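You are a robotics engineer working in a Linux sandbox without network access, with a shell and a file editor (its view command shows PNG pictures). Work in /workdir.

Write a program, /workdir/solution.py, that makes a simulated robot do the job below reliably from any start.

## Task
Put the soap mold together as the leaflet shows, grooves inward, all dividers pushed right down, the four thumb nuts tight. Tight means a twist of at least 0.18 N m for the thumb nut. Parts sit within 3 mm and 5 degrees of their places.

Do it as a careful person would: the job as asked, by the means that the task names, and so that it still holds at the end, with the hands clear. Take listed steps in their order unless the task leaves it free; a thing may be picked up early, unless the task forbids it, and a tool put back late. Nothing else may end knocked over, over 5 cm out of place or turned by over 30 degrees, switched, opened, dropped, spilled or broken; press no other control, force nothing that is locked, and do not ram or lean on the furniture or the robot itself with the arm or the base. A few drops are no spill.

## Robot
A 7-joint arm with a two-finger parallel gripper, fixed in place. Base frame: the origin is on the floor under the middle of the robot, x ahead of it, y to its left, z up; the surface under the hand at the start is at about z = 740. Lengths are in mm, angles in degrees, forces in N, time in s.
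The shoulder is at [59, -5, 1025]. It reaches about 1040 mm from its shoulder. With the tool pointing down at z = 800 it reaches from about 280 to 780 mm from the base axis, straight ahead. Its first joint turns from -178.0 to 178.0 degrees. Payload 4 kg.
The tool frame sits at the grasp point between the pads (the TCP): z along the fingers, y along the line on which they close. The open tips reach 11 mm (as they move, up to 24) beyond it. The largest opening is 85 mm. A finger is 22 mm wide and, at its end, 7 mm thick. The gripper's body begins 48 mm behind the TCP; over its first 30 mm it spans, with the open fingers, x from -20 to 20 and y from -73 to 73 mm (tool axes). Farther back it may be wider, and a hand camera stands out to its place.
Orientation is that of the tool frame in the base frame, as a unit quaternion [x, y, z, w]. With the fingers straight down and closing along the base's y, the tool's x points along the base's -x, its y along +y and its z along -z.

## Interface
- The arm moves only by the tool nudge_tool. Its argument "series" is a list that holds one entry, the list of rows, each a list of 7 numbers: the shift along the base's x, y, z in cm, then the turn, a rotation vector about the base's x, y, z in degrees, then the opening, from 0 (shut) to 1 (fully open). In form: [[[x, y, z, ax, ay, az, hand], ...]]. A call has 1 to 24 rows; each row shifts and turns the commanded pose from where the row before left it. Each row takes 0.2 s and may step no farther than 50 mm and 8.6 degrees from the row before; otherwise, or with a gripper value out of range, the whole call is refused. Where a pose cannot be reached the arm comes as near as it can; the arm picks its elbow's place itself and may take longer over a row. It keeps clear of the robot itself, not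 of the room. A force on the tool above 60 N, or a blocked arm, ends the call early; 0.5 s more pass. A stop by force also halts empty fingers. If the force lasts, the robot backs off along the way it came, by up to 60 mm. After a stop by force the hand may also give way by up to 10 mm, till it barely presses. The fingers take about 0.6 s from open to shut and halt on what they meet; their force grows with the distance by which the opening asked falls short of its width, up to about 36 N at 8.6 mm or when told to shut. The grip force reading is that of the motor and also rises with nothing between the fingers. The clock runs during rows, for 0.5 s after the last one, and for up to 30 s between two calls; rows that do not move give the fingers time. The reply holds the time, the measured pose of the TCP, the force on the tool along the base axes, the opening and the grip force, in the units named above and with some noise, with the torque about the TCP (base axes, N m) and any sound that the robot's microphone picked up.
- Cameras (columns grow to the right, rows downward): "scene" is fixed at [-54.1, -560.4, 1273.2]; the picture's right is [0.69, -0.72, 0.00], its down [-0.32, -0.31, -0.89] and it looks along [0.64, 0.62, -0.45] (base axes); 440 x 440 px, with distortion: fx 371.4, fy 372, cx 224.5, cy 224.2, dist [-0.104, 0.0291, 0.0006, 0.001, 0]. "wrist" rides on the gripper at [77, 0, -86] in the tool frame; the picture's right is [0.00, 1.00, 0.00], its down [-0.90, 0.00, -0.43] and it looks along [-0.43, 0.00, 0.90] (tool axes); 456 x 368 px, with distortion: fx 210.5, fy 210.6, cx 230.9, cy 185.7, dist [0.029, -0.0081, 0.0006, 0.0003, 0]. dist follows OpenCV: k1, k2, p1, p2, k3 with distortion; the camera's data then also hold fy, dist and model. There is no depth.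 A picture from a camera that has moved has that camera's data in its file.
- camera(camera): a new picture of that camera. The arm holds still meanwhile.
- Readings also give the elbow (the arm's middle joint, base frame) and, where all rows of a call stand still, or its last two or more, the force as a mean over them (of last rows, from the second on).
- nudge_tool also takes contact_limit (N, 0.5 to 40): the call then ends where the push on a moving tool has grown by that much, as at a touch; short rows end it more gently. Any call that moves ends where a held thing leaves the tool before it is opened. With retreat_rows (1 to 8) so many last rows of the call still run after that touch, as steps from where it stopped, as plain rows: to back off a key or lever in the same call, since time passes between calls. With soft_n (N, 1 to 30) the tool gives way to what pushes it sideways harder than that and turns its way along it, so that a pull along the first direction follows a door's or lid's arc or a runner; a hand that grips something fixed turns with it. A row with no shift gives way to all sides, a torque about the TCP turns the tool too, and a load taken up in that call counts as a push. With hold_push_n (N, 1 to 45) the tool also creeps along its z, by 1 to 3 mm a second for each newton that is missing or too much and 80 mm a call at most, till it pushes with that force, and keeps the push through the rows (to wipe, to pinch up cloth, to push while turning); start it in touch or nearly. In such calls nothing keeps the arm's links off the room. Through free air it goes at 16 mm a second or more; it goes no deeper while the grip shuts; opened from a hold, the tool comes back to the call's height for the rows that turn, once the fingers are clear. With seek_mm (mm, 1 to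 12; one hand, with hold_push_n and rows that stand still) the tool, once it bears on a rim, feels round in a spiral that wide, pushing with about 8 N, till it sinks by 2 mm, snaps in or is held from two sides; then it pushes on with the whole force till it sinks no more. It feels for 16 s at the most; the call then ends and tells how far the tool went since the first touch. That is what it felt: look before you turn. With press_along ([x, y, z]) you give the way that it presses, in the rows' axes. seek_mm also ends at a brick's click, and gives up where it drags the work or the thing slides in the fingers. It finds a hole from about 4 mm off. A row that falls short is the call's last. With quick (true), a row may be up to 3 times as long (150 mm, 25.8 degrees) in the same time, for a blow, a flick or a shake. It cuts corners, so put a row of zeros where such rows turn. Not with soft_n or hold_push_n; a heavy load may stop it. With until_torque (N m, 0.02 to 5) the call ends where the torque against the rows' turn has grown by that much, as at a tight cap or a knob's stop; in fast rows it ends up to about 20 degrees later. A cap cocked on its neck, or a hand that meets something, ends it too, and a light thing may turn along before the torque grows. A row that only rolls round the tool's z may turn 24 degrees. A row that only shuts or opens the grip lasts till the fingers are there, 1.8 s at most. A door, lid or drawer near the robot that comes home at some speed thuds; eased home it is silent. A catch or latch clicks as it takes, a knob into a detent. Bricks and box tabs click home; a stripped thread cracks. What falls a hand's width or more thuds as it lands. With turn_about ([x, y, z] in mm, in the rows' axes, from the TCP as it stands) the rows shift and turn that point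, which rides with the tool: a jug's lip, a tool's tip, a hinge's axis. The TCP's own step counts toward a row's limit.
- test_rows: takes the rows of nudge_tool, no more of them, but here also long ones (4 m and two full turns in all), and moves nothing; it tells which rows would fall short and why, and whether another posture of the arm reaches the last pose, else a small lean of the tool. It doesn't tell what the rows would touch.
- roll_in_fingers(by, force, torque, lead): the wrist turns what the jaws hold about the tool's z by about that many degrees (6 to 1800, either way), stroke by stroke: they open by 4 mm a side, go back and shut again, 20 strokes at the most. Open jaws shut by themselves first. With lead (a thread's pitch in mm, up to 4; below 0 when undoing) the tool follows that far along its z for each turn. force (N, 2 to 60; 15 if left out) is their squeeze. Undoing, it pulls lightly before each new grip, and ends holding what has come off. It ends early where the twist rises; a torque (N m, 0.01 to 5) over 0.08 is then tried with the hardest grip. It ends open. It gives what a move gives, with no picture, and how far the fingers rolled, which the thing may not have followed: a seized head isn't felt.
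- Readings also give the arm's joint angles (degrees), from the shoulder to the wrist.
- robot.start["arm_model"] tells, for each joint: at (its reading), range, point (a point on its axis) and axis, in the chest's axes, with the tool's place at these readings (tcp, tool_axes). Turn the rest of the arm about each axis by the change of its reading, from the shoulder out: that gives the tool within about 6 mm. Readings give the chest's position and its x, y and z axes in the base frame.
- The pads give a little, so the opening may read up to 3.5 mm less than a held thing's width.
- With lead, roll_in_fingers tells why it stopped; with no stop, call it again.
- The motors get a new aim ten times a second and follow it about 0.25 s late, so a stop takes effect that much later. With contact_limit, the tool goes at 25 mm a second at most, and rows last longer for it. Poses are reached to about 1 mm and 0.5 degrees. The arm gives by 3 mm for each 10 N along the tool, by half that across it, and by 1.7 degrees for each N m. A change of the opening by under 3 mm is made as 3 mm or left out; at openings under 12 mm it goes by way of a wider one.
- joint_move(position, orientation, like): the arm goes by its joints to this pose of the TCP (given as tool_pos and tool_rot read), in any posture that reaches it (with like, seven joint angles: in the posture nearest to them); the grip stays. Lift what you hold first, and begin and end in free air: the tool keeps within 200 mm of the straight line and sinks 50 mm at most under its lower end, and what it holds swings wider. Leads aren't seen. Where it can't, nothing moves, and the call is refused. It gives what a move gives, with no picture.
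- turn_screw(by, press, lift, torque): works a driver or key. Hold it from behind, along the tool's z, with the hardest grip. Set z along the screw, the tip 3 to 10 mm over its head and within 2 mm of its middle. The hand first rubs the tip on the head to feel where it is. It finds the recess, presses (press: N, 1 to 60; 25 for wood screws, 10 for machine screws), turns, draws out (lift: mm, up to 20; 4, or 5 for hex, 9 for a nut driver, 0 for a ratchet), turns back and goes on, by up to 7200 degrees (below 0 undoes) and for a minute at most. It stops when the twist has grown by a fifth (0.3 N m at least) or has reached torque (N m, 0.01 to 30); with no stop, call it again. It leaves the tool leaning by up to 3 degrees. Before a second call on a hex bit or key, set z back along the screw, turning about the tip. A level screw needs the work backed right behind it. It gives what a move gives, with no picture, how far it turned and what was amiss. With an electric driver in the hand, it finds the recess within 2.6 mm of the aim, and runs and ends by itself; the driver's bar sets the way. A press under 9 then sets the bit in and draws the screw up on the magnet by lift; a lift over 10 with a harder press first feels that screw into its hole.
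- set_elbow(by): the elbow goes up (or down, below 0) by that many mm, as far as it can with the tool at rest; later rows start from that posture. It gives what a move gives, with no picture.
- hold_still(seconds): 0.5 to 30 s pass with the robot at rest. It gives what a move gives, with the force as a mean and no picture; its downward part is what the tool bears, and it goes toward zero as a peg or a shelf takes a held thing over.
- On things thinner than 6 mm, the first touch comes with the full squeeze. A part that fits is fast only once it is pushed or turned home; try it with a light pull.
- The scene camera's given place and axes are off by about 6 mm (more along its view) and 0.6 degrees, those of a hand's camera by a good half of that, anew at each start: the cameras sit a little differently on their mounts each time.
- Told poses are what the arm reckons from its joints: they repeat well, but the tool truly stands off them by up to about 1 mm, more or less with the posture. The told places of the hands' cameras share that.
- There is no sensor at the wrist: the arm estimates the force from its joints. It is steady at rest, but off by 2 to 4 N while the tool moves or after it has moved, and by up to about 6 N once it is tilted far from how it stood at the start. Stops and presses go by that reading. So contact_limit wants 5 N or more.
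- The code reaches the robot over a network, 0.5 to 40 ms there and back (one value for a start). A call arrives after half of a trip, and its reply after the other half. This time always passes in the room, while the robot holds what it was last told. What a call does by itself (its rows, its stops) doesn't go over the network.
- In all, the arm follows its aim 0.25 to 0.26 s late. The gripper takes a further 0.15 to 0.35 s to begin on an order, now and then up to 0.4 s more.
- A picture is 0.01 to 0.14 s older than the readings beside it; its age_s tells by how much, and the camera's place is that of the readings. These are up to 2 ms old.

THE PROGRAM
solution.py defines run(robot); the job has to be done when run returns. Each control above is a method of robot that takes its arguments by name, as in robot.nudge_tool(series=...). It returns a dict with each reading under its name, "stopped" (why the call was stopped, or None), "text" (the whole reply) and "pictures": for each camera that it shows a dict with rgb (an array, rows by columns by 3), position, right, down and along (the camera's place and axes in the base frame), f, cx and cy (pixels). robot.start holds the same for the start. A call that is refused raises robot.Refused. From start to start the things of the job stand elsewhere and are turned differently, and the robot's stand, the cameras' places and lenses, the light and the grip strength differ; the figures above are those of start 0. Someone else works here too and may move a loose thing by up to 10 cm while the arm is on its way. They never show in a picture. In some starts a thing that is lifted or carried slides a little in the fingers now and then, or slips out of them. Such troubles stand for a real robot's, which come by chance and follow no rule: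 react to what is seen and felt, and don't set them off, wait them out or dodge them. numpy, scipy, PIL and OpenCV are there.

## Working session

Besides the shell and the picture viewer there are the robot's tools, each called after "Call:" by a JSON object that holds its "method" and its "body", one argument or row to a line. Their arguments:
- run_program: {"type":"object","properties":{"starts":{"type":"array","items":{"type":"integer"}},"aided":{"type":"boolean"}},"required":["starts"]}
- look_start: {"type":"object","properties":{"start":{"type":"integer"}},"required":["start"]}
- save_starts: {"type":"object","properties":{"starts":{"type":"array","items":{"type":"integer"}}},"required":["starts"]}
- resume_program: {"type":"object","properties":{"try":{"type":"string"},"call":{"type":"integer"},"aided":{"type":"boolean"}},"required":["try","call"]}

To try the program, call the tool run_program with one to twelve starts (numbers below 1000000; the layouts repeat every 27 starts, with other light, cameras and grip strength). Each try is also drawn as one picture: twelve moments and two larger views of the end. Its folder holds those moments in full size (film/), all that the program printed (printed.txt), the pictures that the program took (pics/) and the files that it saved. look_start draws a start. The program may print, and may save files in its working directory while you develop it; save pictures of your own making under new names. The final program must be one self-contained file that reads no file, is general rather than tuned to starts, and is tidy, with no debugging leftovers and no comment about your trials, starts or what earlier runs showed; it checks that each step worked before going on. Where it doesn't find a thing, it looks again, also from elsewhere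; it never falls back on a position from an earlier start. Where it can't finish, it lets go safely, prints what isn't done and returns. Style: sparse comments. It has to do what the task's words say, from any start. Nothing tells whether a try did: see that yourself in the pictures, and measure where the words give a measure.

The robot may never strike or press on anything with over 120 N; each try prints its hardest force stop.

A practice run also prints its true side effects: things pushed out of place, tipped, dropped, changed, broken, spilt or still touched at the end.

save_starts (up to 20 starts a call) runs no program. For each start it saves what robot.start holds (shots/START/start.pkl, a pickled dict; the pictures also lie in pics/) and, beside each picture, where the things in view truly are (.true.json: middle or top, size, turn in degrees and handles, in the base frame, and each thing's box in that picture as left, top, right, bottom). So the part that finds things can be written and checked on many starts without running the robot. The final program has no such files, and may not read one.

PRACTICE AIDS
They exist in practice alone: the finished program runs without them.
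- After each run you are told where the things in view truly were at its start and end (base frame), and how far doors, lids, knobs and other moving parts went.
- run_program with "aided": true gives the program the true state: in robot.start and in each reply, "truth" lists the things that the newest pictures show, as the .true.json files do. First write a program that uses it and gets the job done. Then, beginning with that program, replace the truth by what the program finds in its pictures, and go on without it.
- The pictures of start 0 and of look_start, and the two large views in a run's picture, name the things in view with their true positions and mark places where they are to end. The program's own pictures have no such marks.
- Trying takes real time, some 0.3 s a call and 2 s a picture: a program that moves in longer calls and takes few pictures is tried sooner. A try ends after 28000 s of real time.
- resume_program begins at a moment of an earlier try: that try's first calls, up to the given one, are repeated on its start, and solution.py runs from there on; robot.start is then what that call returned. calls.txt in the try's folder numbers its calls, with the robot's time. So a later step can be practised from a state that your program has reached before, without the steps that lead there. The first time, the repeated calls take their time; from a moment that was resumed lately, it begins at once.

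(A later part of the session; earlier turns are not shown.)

```bash
cd /workdir && ls -la . src dev runs
```

```text
.:
total 72
drwxr-xr-x 10 agent agent  4096 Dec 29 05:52 .
drwxr-xr-x 22 root  root   4096 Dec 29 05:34 ..
drwxr-xr-x  2 agent agent  4096 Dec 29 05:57 __pycache__
drwxr-xr-x  2 agent agent  4096 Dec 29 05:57 dev
drwxr-xr-x  2 agent agent  4096 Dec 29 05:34 pics
drwxr-xr-x  9 agent agent  4096 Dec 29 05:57 runs
drwxr-xr-x 32 agent agent  4096 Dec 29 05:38 shots
-rw-r--r--  1 agent agent 26401 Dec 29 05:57 solution.py
drwxr-xr-x  2 agent agent  4096 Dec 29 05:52 src
drwxr-xr-x  3 agent agent  4096 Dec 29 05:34 start0
drwxr-xr-x  2 agent agent  4096 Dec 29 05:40 v

dev:
total 100
drwxr-xr-x  2 agent agent 4096 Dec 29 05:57 .
drwxr-xr-x 10 agent agent 4096 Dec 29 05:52 ..
-rw-r--r--  1 agent agent  570 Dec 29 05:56 a4.py
-rw-r--r--  1 agent agent  974 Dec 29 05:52 dbg.py
-rw-r--r--  1 agent agent  722 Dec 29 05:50 draw.py
-rw-r--r--  1 agent agent  806 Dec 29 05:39 e1.py
-rw-r--r--  1 agent agent 1242 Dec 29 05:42 e2.py
-rw-r--r--  1 agent agent 1670 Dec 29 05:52 e3.py
-rw-r--r--  1 agent agent  987 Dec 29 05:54 e4.py
-rw-r--r--  1 agent agent 5171 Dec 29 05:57 e5.py
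-rw-r--r--  1 agent agent 1098 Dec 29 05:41 kin.py
-rwxr-xr-x  1 agent agent   64 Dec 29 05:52 last.sh
-rw-r--r--  1 agent agent 1719 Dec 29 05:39 lib0.py
-rw-r--r--  1 agent agent 2106 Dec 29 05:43 lib1.py
-rw-r--r--  1 agent agent 3464 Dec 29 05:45 m0.py
-rw-r--r--  1 agent agent  962 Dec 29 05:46 m1.py
-rw-r--r--  1 agent agent 1728 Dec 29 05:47 m2.py
-rw-r--r--  1 agent agent 4086 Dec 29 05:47 m3.py
-rwxr-xr-x  1 agent agent  108 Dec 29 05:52 mk.sh
-rw-r--r--  1 agent agent  612 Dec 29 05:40 mont.py
-rw-r--r--  1 agent agent  938 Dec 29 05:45 pk.py
-rw-r--r--  1 agent agent 1382 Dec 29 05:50 t1.py
-rw-r--r--  1 agent agent 3824 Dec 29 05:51 t2.py
-rw-r--r--  1 agent agent  224 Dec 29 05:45 x0.npy

runs:
total 36
drwxr-xr-x  9 agent agent 4096 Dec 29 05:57 .
drwxr-xr-x 10 agent agent 4096 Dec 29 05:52 ..
drwxr-xr-x  3 agent agent 4096 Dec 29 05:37 002_start1
drwxr-xr-x  4 agent agent 4096 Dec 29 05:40 004_start0
drwxr-xr-x  4 agent agent 4096 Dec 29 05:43 005_start0
drwxr-xr-x  4 agent agent 4096 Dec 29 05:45 006_start0
drwxr-xr-x  4 agent agent 4096 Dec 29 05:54 007_start0
drwxr-xr-x  4 agent agent 4096 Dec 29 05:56 008_start1
drwxr-xr-x  4 agent agent 4096 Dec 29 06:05 009_start22

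src:
total 40
drwxr-xr-x  2 agent agent 4096 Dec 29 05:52 .
drwxr-xr-x 10 agent agent 4096 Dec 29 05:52 ..
-rw-r--r--  1 agent agent 1365 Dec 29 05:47 00_head.py
-rw-r--r--  1 agent agent 5184 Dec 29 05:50 10_shapes.py
-rw-r--r--  1 agent agent 9099 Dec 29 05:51 20_vision.py
-rw-r--r--  1 agent agent 4608 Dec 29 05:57 40_arm.py
```

```bash
cd /workdir && cat src/00_head.py src/10_shapes.py
```

```text
"""Assembles the soap mold: sides, ends, long dividers, cross dividers, battens, thumb nuts.

Parts are found with the wrist camera by fitting their edge models. Lengths are in mm, angles in
degrees, poses are 4 x 4 matrices in the base frame.
"""
import cv2
import numpy as np
from scipy.ndimage import gaussian_filter1d
from scipy.spatial.transform import Rotation

X, Y, Z = np.eye(3)


def turn(vector):
    return Rotation.from_rotvec(np.asarray(vector, float), degrees=True).as_matrix()


def rotvec(R):
    return Rotation.from_matrix(R[:3, :3]).as_rotvec(degrees=True)


def pose(p=(0, 0, 0), R=np.eye(3)):
    T = np.eye(4)
    T[:3, :3], T[:3, 3] = R, p
    return T


def flat(x, y, z, yaw=0.0):
    return pose((x, y, z), turn(Z * yaw))


def inv(T):
    return pose(-T[:3, :3].T @ T[:3, 3], T[:3, :3].T)


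def apply(T, points):
    return np.asarray(points, float) @ T[:3, :3].T + T[:3, 3]


def shifted(T, by):
    return pose(T[:3, 3] + by, T[:3, :3])


def heading(v):
    return float(np.degrees(np.arctan2(v[1], v[0])))


def yaw_of(T):
    return heading(T[:3, 0])


def tilt_of(T):
    return float(np.degrees(np.arccos(np.clip(T[2, 2], -1, 1))))


def wrap(angle):
    return (angle + 180) % 360 - 180


def norm(v):
    return float(np.linalg.norm(v))


def unit(v):
    return v / np.maximum(np.linalg.norm(v, axis=-1, keepdims=True), 1e-9)


# ---------------------------------------------------------------- shapes
# A part's origin is the middle of its underside; x runs along it and its grooves face +y.

BASE_H, WALL_H, BATTEN_H, NUT_H = 18.0, 45.0, 10.0, 15.0
STUD_X, STUD_Y, STUD_TOP = 129.5, 92.0, 88.0
END_X, LONG_Y, CROSS_X = 115.3, 28.0, 56.0
NUT_R = 13.8
STUDS = [(sx * STUD_X, sy * STUD_Y) for sx in (-1, 1) for sy in (-1, 1)]


class Shape:
    """Points on a part's edges with their directions, and boxes that stand for its bulk."""

    def __init__(self, name, length, width, height):
        self.name, self.length, self.width, self.height = name, length, width, height
        self.points, self.tangents = np.zeros((0, 3)), np.zeros((0, 3))
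        self.tags, self.boxes, self.barrels = np.zeros(0, 'U6'), [], []

    def add(self, points, tangents, tag):
        self.points = np.vstack([self.points, points])
        self.tangents = np.vstack([self.tangents, tangents])
        self.tags = np.append(self.tags, [tag] * len(points))

    def line(self, a, b, tag):
        a, b = np.array(a, float), np.array(b, float)
        size = norm(b - a)
        count = max(2, int(size / 2 if size < 12 else 3 + size / 5))
        margin = min(1.5, 0.35 * size) / size
        self.add(a + np.linspace(margin, 1 - margin, count)[:, None] * (b - a),
                 np.tile((b - a) / size, (count, 1)), tag)

    def loop(self, corners, z, tag):
        for a, b in zip(corners, corners[1:] + corners[:1]):
            self.line((*a, z), (*b, z), tag)

    def circle(self, x, y, z, radius, count, tag):
        a = np.arange(count) * 2 * np.pi / count
        self.add(np.c_[x + radius * np.cos(a), y + radius * np.sin(a), 0 * a + z],
                 np.c_[-np.sin(a), np.cos(a), 0 * a], tag)

    def prism(self, corners, height):
        self.loop(corners, height, 'top')
        self.loop(corners, 0.0, 'foot')
        for c in corners:
            self.line((*c, 0), (*c, height), 'post')

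    def box(self, x0, x1, y0, y1, z0, z1):
        self.boxes.append(np.array([[x0, y0, z0], [x1, y1, z1]], float))


def rectangle(length, width):
    x, y = length / 2, width / 2
    return [(-x, -y), (x, -y), (x, y), (-x, y)]


def spans(length, gaps, gap):
    cuts = [-length / 2] + [g + s * gap / 2 for g in gaps for s in (-1, 1)] + [length / 2]
    return list(zip(cuts[::2], cuts[1::2]))


def grooved_board(name, length, width, at, groove, depth, hole=0.0, hole_at=STUD_X):
    s, y = Shape(name, length, width, WALL_H), width / 2
    corners = rectangle(length, width)[:3]
    for g in (at, -at):
        corners += [(g + groove / 2, y), (g + groove / 2, y - depth),
                    (g - groove / 2, y - depth), (g - groove / 2, y)]
    s.prism(corners + [(-length / 2, y)], WALL_H)
    s.box(-length / 2, length / 2, -y, y - depth, 0, WALL_H)
    for a, b in spans(length, (-at, at), groove):
        s.box(a, b, -y, y, 0, WALL_H)
    for x in (-hole_at, hole_at) if hole else ():
        s.circle(x, 0, WALL_H, hole / 2, 16, 'hole')
    return s


def divider(name, length, slots, upward, slot=4.6, width=4.0):
    s, y, half = Shape(name, length, width, WALL_H), width / 2, WALL_H / 2
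    cut, whole = (WALL_H, 0.0) if upward else (0.0, WALL_H)
    s.loop(rectangle(length, width), whole, 'foot' if upward else 'top')
    s.box(-length / 2, length / 2, -y, y, min(whole, half), max(whole, half))
    for a, b in spans(length, slots, slot):
        corners = [(a, -y), (b, -y), (b, y), (a, y)]
        s.loop(corners, cut, 'top' if upward else 'foot')
        s.box(a, b, -y, y, 0, WALL_H)
        for c in corners:
            s.line((*c, cut), (*c, whole if abs(c[0]) == length / 2 else half), 'post')
    return s


def batten_shape(hole=8.0, hole_at=STUD_Y, length=204.0, width=34.0):
    s = Shape('batten', length, width, BATTEN_H)
    s.prism(rectangle(length, width), BATTEN_H)
    s.box(-length / 2, length / 2, -width / 2, width / 2, 0, BATTEN_H)
    for x in (-hole_at, hole_at):
        s.circle(x, 0, BATTEN_H, hole / 2, 16, 'hole')
    return s


def base_shape(liner=(220.4, 164.4), liner_z=BASE_H + 0.2, stud_x=STUD_X, stud_y=STUD_Y, top=STUD_TOP):
    s = Shape('base', 300.0, 204.0, BASE_H)
    s.prism(rectangle(300.0, 204.0), BASE_H)
    s.box(-150, 150, -102, 102, 0, BASE_H)
    s.loop(rectangle(*liner), liner_z, 'liner')
    s.barrels = [(sx * stud_x, sy * stud_y, 3.0, top - 24, top - 3) for sx in (-1, 1) for sy in (-1, 1)]
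    return s


def nut_shape(radius=NUT_R, hole=6.0):
    s = Shape('nut', 2 * radius, 2 * radius, NUT_H)
    for z in (0.0, NUT_H):
        s.circle(0, 0, z, radius, 36, 'rim')
        s.circle(0, 0, z, hole / 2, 12, 'hole')
    s.barrels = [(0, 0, radius, 2, NUT_H - 2)]
    for a in np.radians([15, 30, 45, 60, 75]):
        x, y = radius * np.cos(a), radius * np.sin(a)
        s.box(-x, x, -y, y, 0, NUT_H)
    return s


BASE = base_shape()
SIDE = grooved_board('side', 300.0, 20.0, END_X, 11.2, 5.0, hole=8.0)
END = grooved_board('end', 173.0, 10.0, LONG_Y, 5.0, 3.5)
LONG = divider('long divider', 226.0, (-CROSS_X, 0, CROSS_X), True)
CROSS = divider('cross divider', 162.0, (-LONG_Y, LONG_Y), False)
BATTEN = batten_shape()
NUT = nut_shape()
```

```bash
cd /workdir && cat src/20_vision.py src/40_arm.py
```

```text
# ---------------------------------------------------------------- edge fitting

CAMERA = pose((77.0, 0.0, -85.0), np.array([[0, -0.9030, -0.4296], [1, 0, 0], [0, -0.4296, 0.9030]]))
UPRIGHT = (20, 20, 1.0, 0.2, 0.2, 10)
FREE = (20, 20, 20, 10, 10, 10)
VIEW_ERROR = np.array([0.3, 0.3, 0.3, 0.04, 0.04, 0.04])


def tip_length(opening):
    """How far the fingertips reach beyond the TCP at this opening."""
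    return float(np.interp(opening, [0, 20, 40, 60, 85], [24.3, 23.6, 21.8, 18.4, 11.0]))


def gripper_shape(opening):
    s, y, tip = Shape('gripper', 0, 0, 0), opening / 2, tip_length(opening)
    for side in (-1, 1):
        s.box(-13.5, 13.5, *sorted((side * (y - 1.5), side * (y + 11))), -50, tip + 2)
        s.box(-13.5, 13.5, *sorted((side * (y - 1.5), side * (y + 19))), -50, tip - 12)
        s.box(-22, 22, *sorted((side * (y - 6), side * 85)), -100, tip - 36)
    s.box(-22, 22, -55, 55, -120, -46)
    return s


class Part:
    def __init__(self, shape, T):
        self.shape, self.T = shape, T
        self.support, self.seen, self.spread = 0.0, 0, np.full(6, np.inf)


class View:
    """A wrist picture. The hand's pose is taken from the camera's told place."""

    def __init__(self, picture, opening, mount):
        u, _, vt = np.linalg.svd(np.array([picture[k] for k in ('right', 'down', 'along')], float).T)
        self.hand = pose(picture['position'], u @ vt) @ inv(CAMERA)
        self.told_hand, self.mount = self.hand, mount
        self.focal = np.array([picture['f'], picture.get('fy', picture['f'])])
        self.centre = np.array([picture['cx'], picture['cy']])
        self.dist = np.array(picture.get('dist', np.zeros(5)), float)
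        self.rgb = np.asarray(picture['rgb'], np.float32)
        self.gripper = gripper_shape(opening)
        self._slopes = {}

    @property
    def eye(self):
        return self.hand @ self.mount

    def project(self, points):
        """Pixels of these points, and which of them lie in the picture."""
        c = apply(inv(self.eye), points)
        depth = np.maximum(c[..., 2], 1.0)
        x, y = np.clip(c[..., 0] / depth, -1.5, 1.5), np.clip(c[..., 1] / depth, -1.5, 1.5)
        k1, k2, p1, p2, k3 = self.dist
        r = x * x + y * y
        g = 1 + r * (k1 + r * (k2 + r * k3))
        uv = np.stack([x * g + 2 * p1 * x * y + p2 * (r + 2 * x * x),
                       y * g + p1 * (r + 2 * y * y) + 2 * p2 * x * y], -1) * self.focal + self.centre
        size = np.array(self.rgb.shape[1::-1])
        return uv, (c[..., 2] > 25) & (uv > 4).all(-1) & (uv < size - 5).all(-1)

    def hidden(self, points, parts):
        eye, out = self.eye[:3, 3], np.zeros(len(points), bool)
        for shape, T in [(p.shape, p.T) for p in parts] + [(self.gripper, self.hand)]:
            start = apply(inv(T), eye)
            ray = apply(inv(T), points) - start
            ray[np.abs(ray) < 1e-9] = 1e-9
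            boxes = np.array(shape.boxes)
            a, b = (boxes[:, None, 0] + 0.1 - start) / ray, (boxes[:, None, 1] - 0.1 - start) / ray
            enter, leave = np.minimum(a, b).max(2), np.maximum(a, b).min(2)
            out |= ((enter < leave) & (enter < 1) & (leave > 0)).any(0)
        return out

    def outline(self, part, scene):
        """The part's visible edge points: own coordinates, directions, pixels and pixel normals."""
        s, eye = part.shape, apply(inv(part.T), self.eye[:3, 3])
        points, tangents = [s.points], [s.tangents]
        for x, y, radius, z0, z1 in s.barrels:
            across = np.cross(unit(np.array([x - eye[0], y - eye[1], 0])), Z) * radius
            axis = np.linspace((x, y, z0), (x, y, z1), 6)
            points += [axis - across, axis + across]
            tangents += [np.tile(Z, (12, 1))]
        points, tangents = np.vstack(points), np.vstack(tangents)
        world = apply(part.T, points)
        uv, keep = self.project(world)
        keep[keep] = ~self.hidden(world[keep], [part] + [p for p in scene if p is not part])
        points, tangents, uv = points[keep], tangents[keep], uv[keep]
        along = self.project(apply(part.T, points + 0.2 * tangents))[0] - uv
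        keep = np.linalg.norm(along, axis=1) > 0.03
        return points[keep], tangents[keep], uv[keep], unit(along[keep])[:, ::-1] * [1, -1]

    def edges(self, uv, normal, reach):
        """Offset and relative strength of the colour edge nearest to each pixel along its normal."""
        steps = np.arange(-reach - 2, reach + 2.01, 0.5)
        along = normal[:, ::-1] * [-1, 1]
        profile = 0
        for side in (-1, 0, 1):
            at = (uv + side * along)[:, None] + normal[:, None] * steps[:, None]
            profile = profile + cv2.remap(self.rgb, at.astype(np.float32), None, cv2.INTER_CUBIC,
                                          borderMode=cv2.BORDER_REPLICATE) / 3
        slope = 2 * np.linalg.norm(gaussian_filter1d(profile, 1.3, axis=1, order=1, mode='nearest'), axis=2)
        peak = (slope >= np.roll(slope, 1, 1)) & (slope > np.roll(slope, -1, 1)) & (np.abs(steps) <= reach)
        merit = np.minimum(slope, 30) * peak * np.exp(-(steps / reach) ** 2)
        i, k = np.clip(merit.argmax(1), 1, len(steps) - 2), np.arange(len(uv))
        a, b, c = slope[k, i - 1], slope[k, i], slope[k, i + 1]
        offset = steps[i] + 0.25 * np.clip((a - c) / np.minimum(a - 2 * b + c, -1e-6), -1, 1)
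        return offset, b * peak[k, i] / (3 + 0.02 * profile[k, i].mean(1))


def crowded(uv, normal):
    """Edge points that lie too near to a parallel edge to be told from it."""
    d = uv[:, None] - uv[None]
    across = np.abs((d * normal[:, None]).sum(2))
    return ((across > 0.5) & (across < 2.8) & ((d ** 2).sum(2) < 36) & (np.abs(normal @ normal.T) > 0.98)).any(1)


def twist(x):
    return pose(x[:3], turn(x[3:]))


def untwist(T):
    return np.r_[T[:3, 3], rotvec(T)]


def lever(gradient, points):
    return np.c_[gradient, np.radians(np.cross(points, gradient))]


def fit(views, parts, slack, scene=(), reaches=(6, 4, 2.5, 2, 1.5, 1.5), view_error=VIEW_ERROR, mount_error=None):
    """Moves the parts (and the views, a little) until the model edges lie on the pictures' edges.

    slack holds the deviations to expect of a part along and about its own axes. With mount_error
    the camera's mount, which all views share, is corrected as well.
    """
    scene = list(parts) + [p for p in scene if p not in parts]
    n, m = len(parts), len(views)
    sigma = np.r_[np.broadcast_to(slack, (n, 6)).ravel(), np.tile(view_error, m),
                  np.zeros(6) if mount_error is None else mount_error] + 1e-4
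    first, mount = [p.T for p in parts], views[0].mount
    for reach in reaches:
        found = []
        for j, view in enumerate(views):
            for i, part in enumerate(parts):
                points, _, uv, normal = view.outline(part, scene)
                if len(points):
                    offset, strength = view.edges(uv, normal, reach)
                    weight = np.clip(strength - 0.6, 0, 1.5) / 1.5 * np.where(crowded(uv, normal), 0.1, 1)
                    found.append((i, j, points, normal, uv + normal * offset[:, None], weight, strength))
        for _ in range(3):
            state = np.concatenate([untwist(inv(a) @ p.T) for a, p in zip(first, parts)]
                                   + [untwist(inv(v.told_hand) @ v.hand) for v in views]
                                   + [untwist(inv(CAMERA) @ mount) * (mount_error is not None)])
            H, g = np.diag(sigma ** -2), state / sigma ** 2
            seen, good = np.zeros(n), np.zeros(n)
            for i, j, points, normal, edge, weight, strength in found:
                view, T = views[j], parts[i].T
                world = apply(T, points)
                miss = ((view.project(world)[0] - edge) * normal).sum(1)
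                c = apply(inv(view.eye), world)
                slope = np.c_[normal, -(normal * c[:, :2]).sum(1) / c[:, 2]] * view.focal[0] / c[:, 2:]
                out = slope @ view.eye[:3, :3].T
                J = np.c_[lever(out @ T[:3, :3], points),
                          -lever(out @ view.hand[:3, :3], apply(inv(view.hand), world)), -lever(slope, c)]
                w = weight / (1 + (miss / max(0.3, reach / 4)) ** 2) ** 2 / 0.4 ** 2
                at = np.r_[6 * i:6 * i + 6, 6 * (n + j):6 * (n + j) + 6, 6 * (n + m):6 * (n + m) + 6]
                H[np.ix_(at, at)] += J.T @ (J * w[:, None])
                g[at] += J.T @ (w * miss)
                seen[i] += len(miss)
                good[i] += ((np.abs(miss) < 0.75) & (strength > 0.8)).sum()
            step = -np.linalg.solve(H, g).reshape(-1, 6)
            if mount_error is not None:
                mount[:] = mount @ twist(step[-1])
            for part, x in zip(parts, step):
                part.T = part.T @ twist(x)
            for view, x in zip(views, step[n:]):
                view.hand = view.hand @ twist(x)
    spread = np.sqrt(np.diag(np.linalg.inv(H))).reshape(-1, 6)
    for i, part in enumerate(parts):
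        part.seen, part.support, part.spread = int(seen[i]), good[i] / max(seen[i], 1), spread[i]


# ---------------------------------------------------------------- arm

DOWN = np.diag([1.0, -1.0, -1.0])
SHOULDER = np.array([60.0, 0.0, 1025.0])
UPPER_ARM, FOREARM, WRIST_TO_TCP = 420.8, 314.3, 309.5
FULL_OPENING = 85.0


class Trouble(Exception):
    """A step did not work."""


def aim(p, side=0.0, lean=0.0):
    """A hand pose pointing down with its camera toward heading `side`, leaning toward the camera."""
    return pose(p, turn(Z * side) @ turn(-Y * lean) @ DOWN)


def wrist_of(T):
    return T[:3, 3] - WRIST_TO_TCP * T[:3, 2] - SHOULDER


def lean_and_roll(T):
    """The hand's lean as a rotation vector, and its roll measured from the arm's own heading."""
    axis = np.cross(-Z, T[:3, 2])
    lean = unit(axis) * np.degrees(np.arctan2(norm(axis), -T[2, 2]))
    return lean, wrap(heading(turn(-lean) @ T[:3, 0]) - heading(wrist_of(T)))


def reachable(T, stretch=726.0):
    w = wrist_of(T)
    return 300 < norm(w) < stretch and norm(w[:2]) > 150 and abs(lean_and_roll(T)[1]) < 150


def elbow_up(T):
    """Joint angles near those that reach T with the elbow on top."""
    w = wrist_of(T)
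    d = min(norm(w), UPPER_ARM + FOREARM - 1)
    bend = 180 - np.degrees(np.arccos((UPPER_ARM ** 2 + FOREARM ** 2 - d * d) / (2 * UPPER_ARM * FOREARM)))
    raise_ = np.degrees(np.arccos((UPPER_ARM ** 2 + d * d - FOREARM ** 2) / (2 * UPPER_ARM * d)))
    upper = 90 - np.degrees(np.arcsin(w[2] / norm(w))) - raise_
    lean, roll = lean_and_roll(T)
    return [float(a) for a in (heading(w), upper, 0, bend, 0, 180 - upper - bend - norm(lean), roll)]


def difference(A, B):
    return np.r_[B[:3, 3] - A[:3, 3], rotvec(B[:3, :3] @ A[:3, :3].T)]


def between(A, B, step, angle=8.0):
    """Poses from A to B, easing in and out; the wrist never rolls through its stop."""
    (lean_a, roll_a), (lean_b, roll_b) = lean_and_roll(A), lean_and_roll(B)
    side_a, side_b = roll_a + heading(wrist_of(A)), roll_b + heading(wrist_of(B))
    size = max(norm(B[:3, 3] - A[:3, 3]) / step, (norm(lean_b - lean_a) + abs(side_b - side_a)) / angle)
    count = max(1, int(np.ceil(size)))
    paces = np.r_[0.5, np.ones(count - 1), 0.5] if count > 1 else np.ones(1)
    return [pose(A[:3, 3] + s * (B[:3, 3] - A[:3, 3]),
                 turn(lean_a + s * (lean_b - lean_a)) @ turn(Z * (side_a + s * (side_b - side_a))) @ DOWN)
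            for s in np.cumsum(paces) / paces.sum()]


class Arm:
    def __init__(self, robot):
        self.robot, self.reading = robot, robot.start
        self.asked = FULL_OPENING
        self.mount = CAMERA.copy()
        self.aimed = self.T

    @property
    def T(self):
        return pose(self.reading['tool_pos'], Rotation.from_quat(self.reading['tool_rot']).as_matrix())

    @property
    def opening(self):
        return self.reading['grip_width']

    @property
    def force(self):
        return np.array(self.reading['contact_force'])

    def look(self):
        return View(self.robot.camera(camera='wrist')['pictures']['wrist'], self.opening, self.mount)

    def rows(self, steps, **options):
        """Runs steps (shift in mm, turn in degrees); tells why they were stopped, if they were."""
        for i in range(0, len(steps), 24):
            rows = [[float(v) for v in (*np.divide(s[:3], 10), *s[3:], self.asked / FULL_OPENING)]
                    for s in steps[i:i + 24]]
            self.reading = self.robot.nudge_tool(series=[rows], **options)
            if self.reading['stopped']:
                self.aimed = self.T
                return self.reading['stopped']
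            for s in steps[i:i + 24]:
                self.aimed = pose(self.aimed[:3, 3] + s[:3], turn(s[3:]) @ self.aimed[:3, :3])
        return None

    def move(self, *goals, step=45.0, **options):
        path = [self.aimed]
        for goal in goals:
            path += between(path[-1], goal, step)
        return self.rows([difference(a, b) for a, b in zip(path, path[1:])], **options)

    def slide(self, by, step=45.0, **options):
        count = max(1, int(np.ceil(norm(by) / step)))
        return self.rows([np.r_[np.divide(by, count), 0, 0, 0]] * count, **options)

    def grip(self, opening):
        self.asked = float(np.clip(opening, 0, FULL_OPENING))
        self.rows([np.zeros(6)])

    def unfold(self, T):
        """Goes to T by the joints, into the posture with the elbow on top."""
        self.reading = self.robot.joint_move(
            position=[float(v) for v in T[:3, 3]], like=elbow_up(T),
            orientation=[float(v) for v in Rotation.from_matrix(T[:3, :3]).as_quat()])
        self.aimed = self.T if self.reading['stopped'] else T
```

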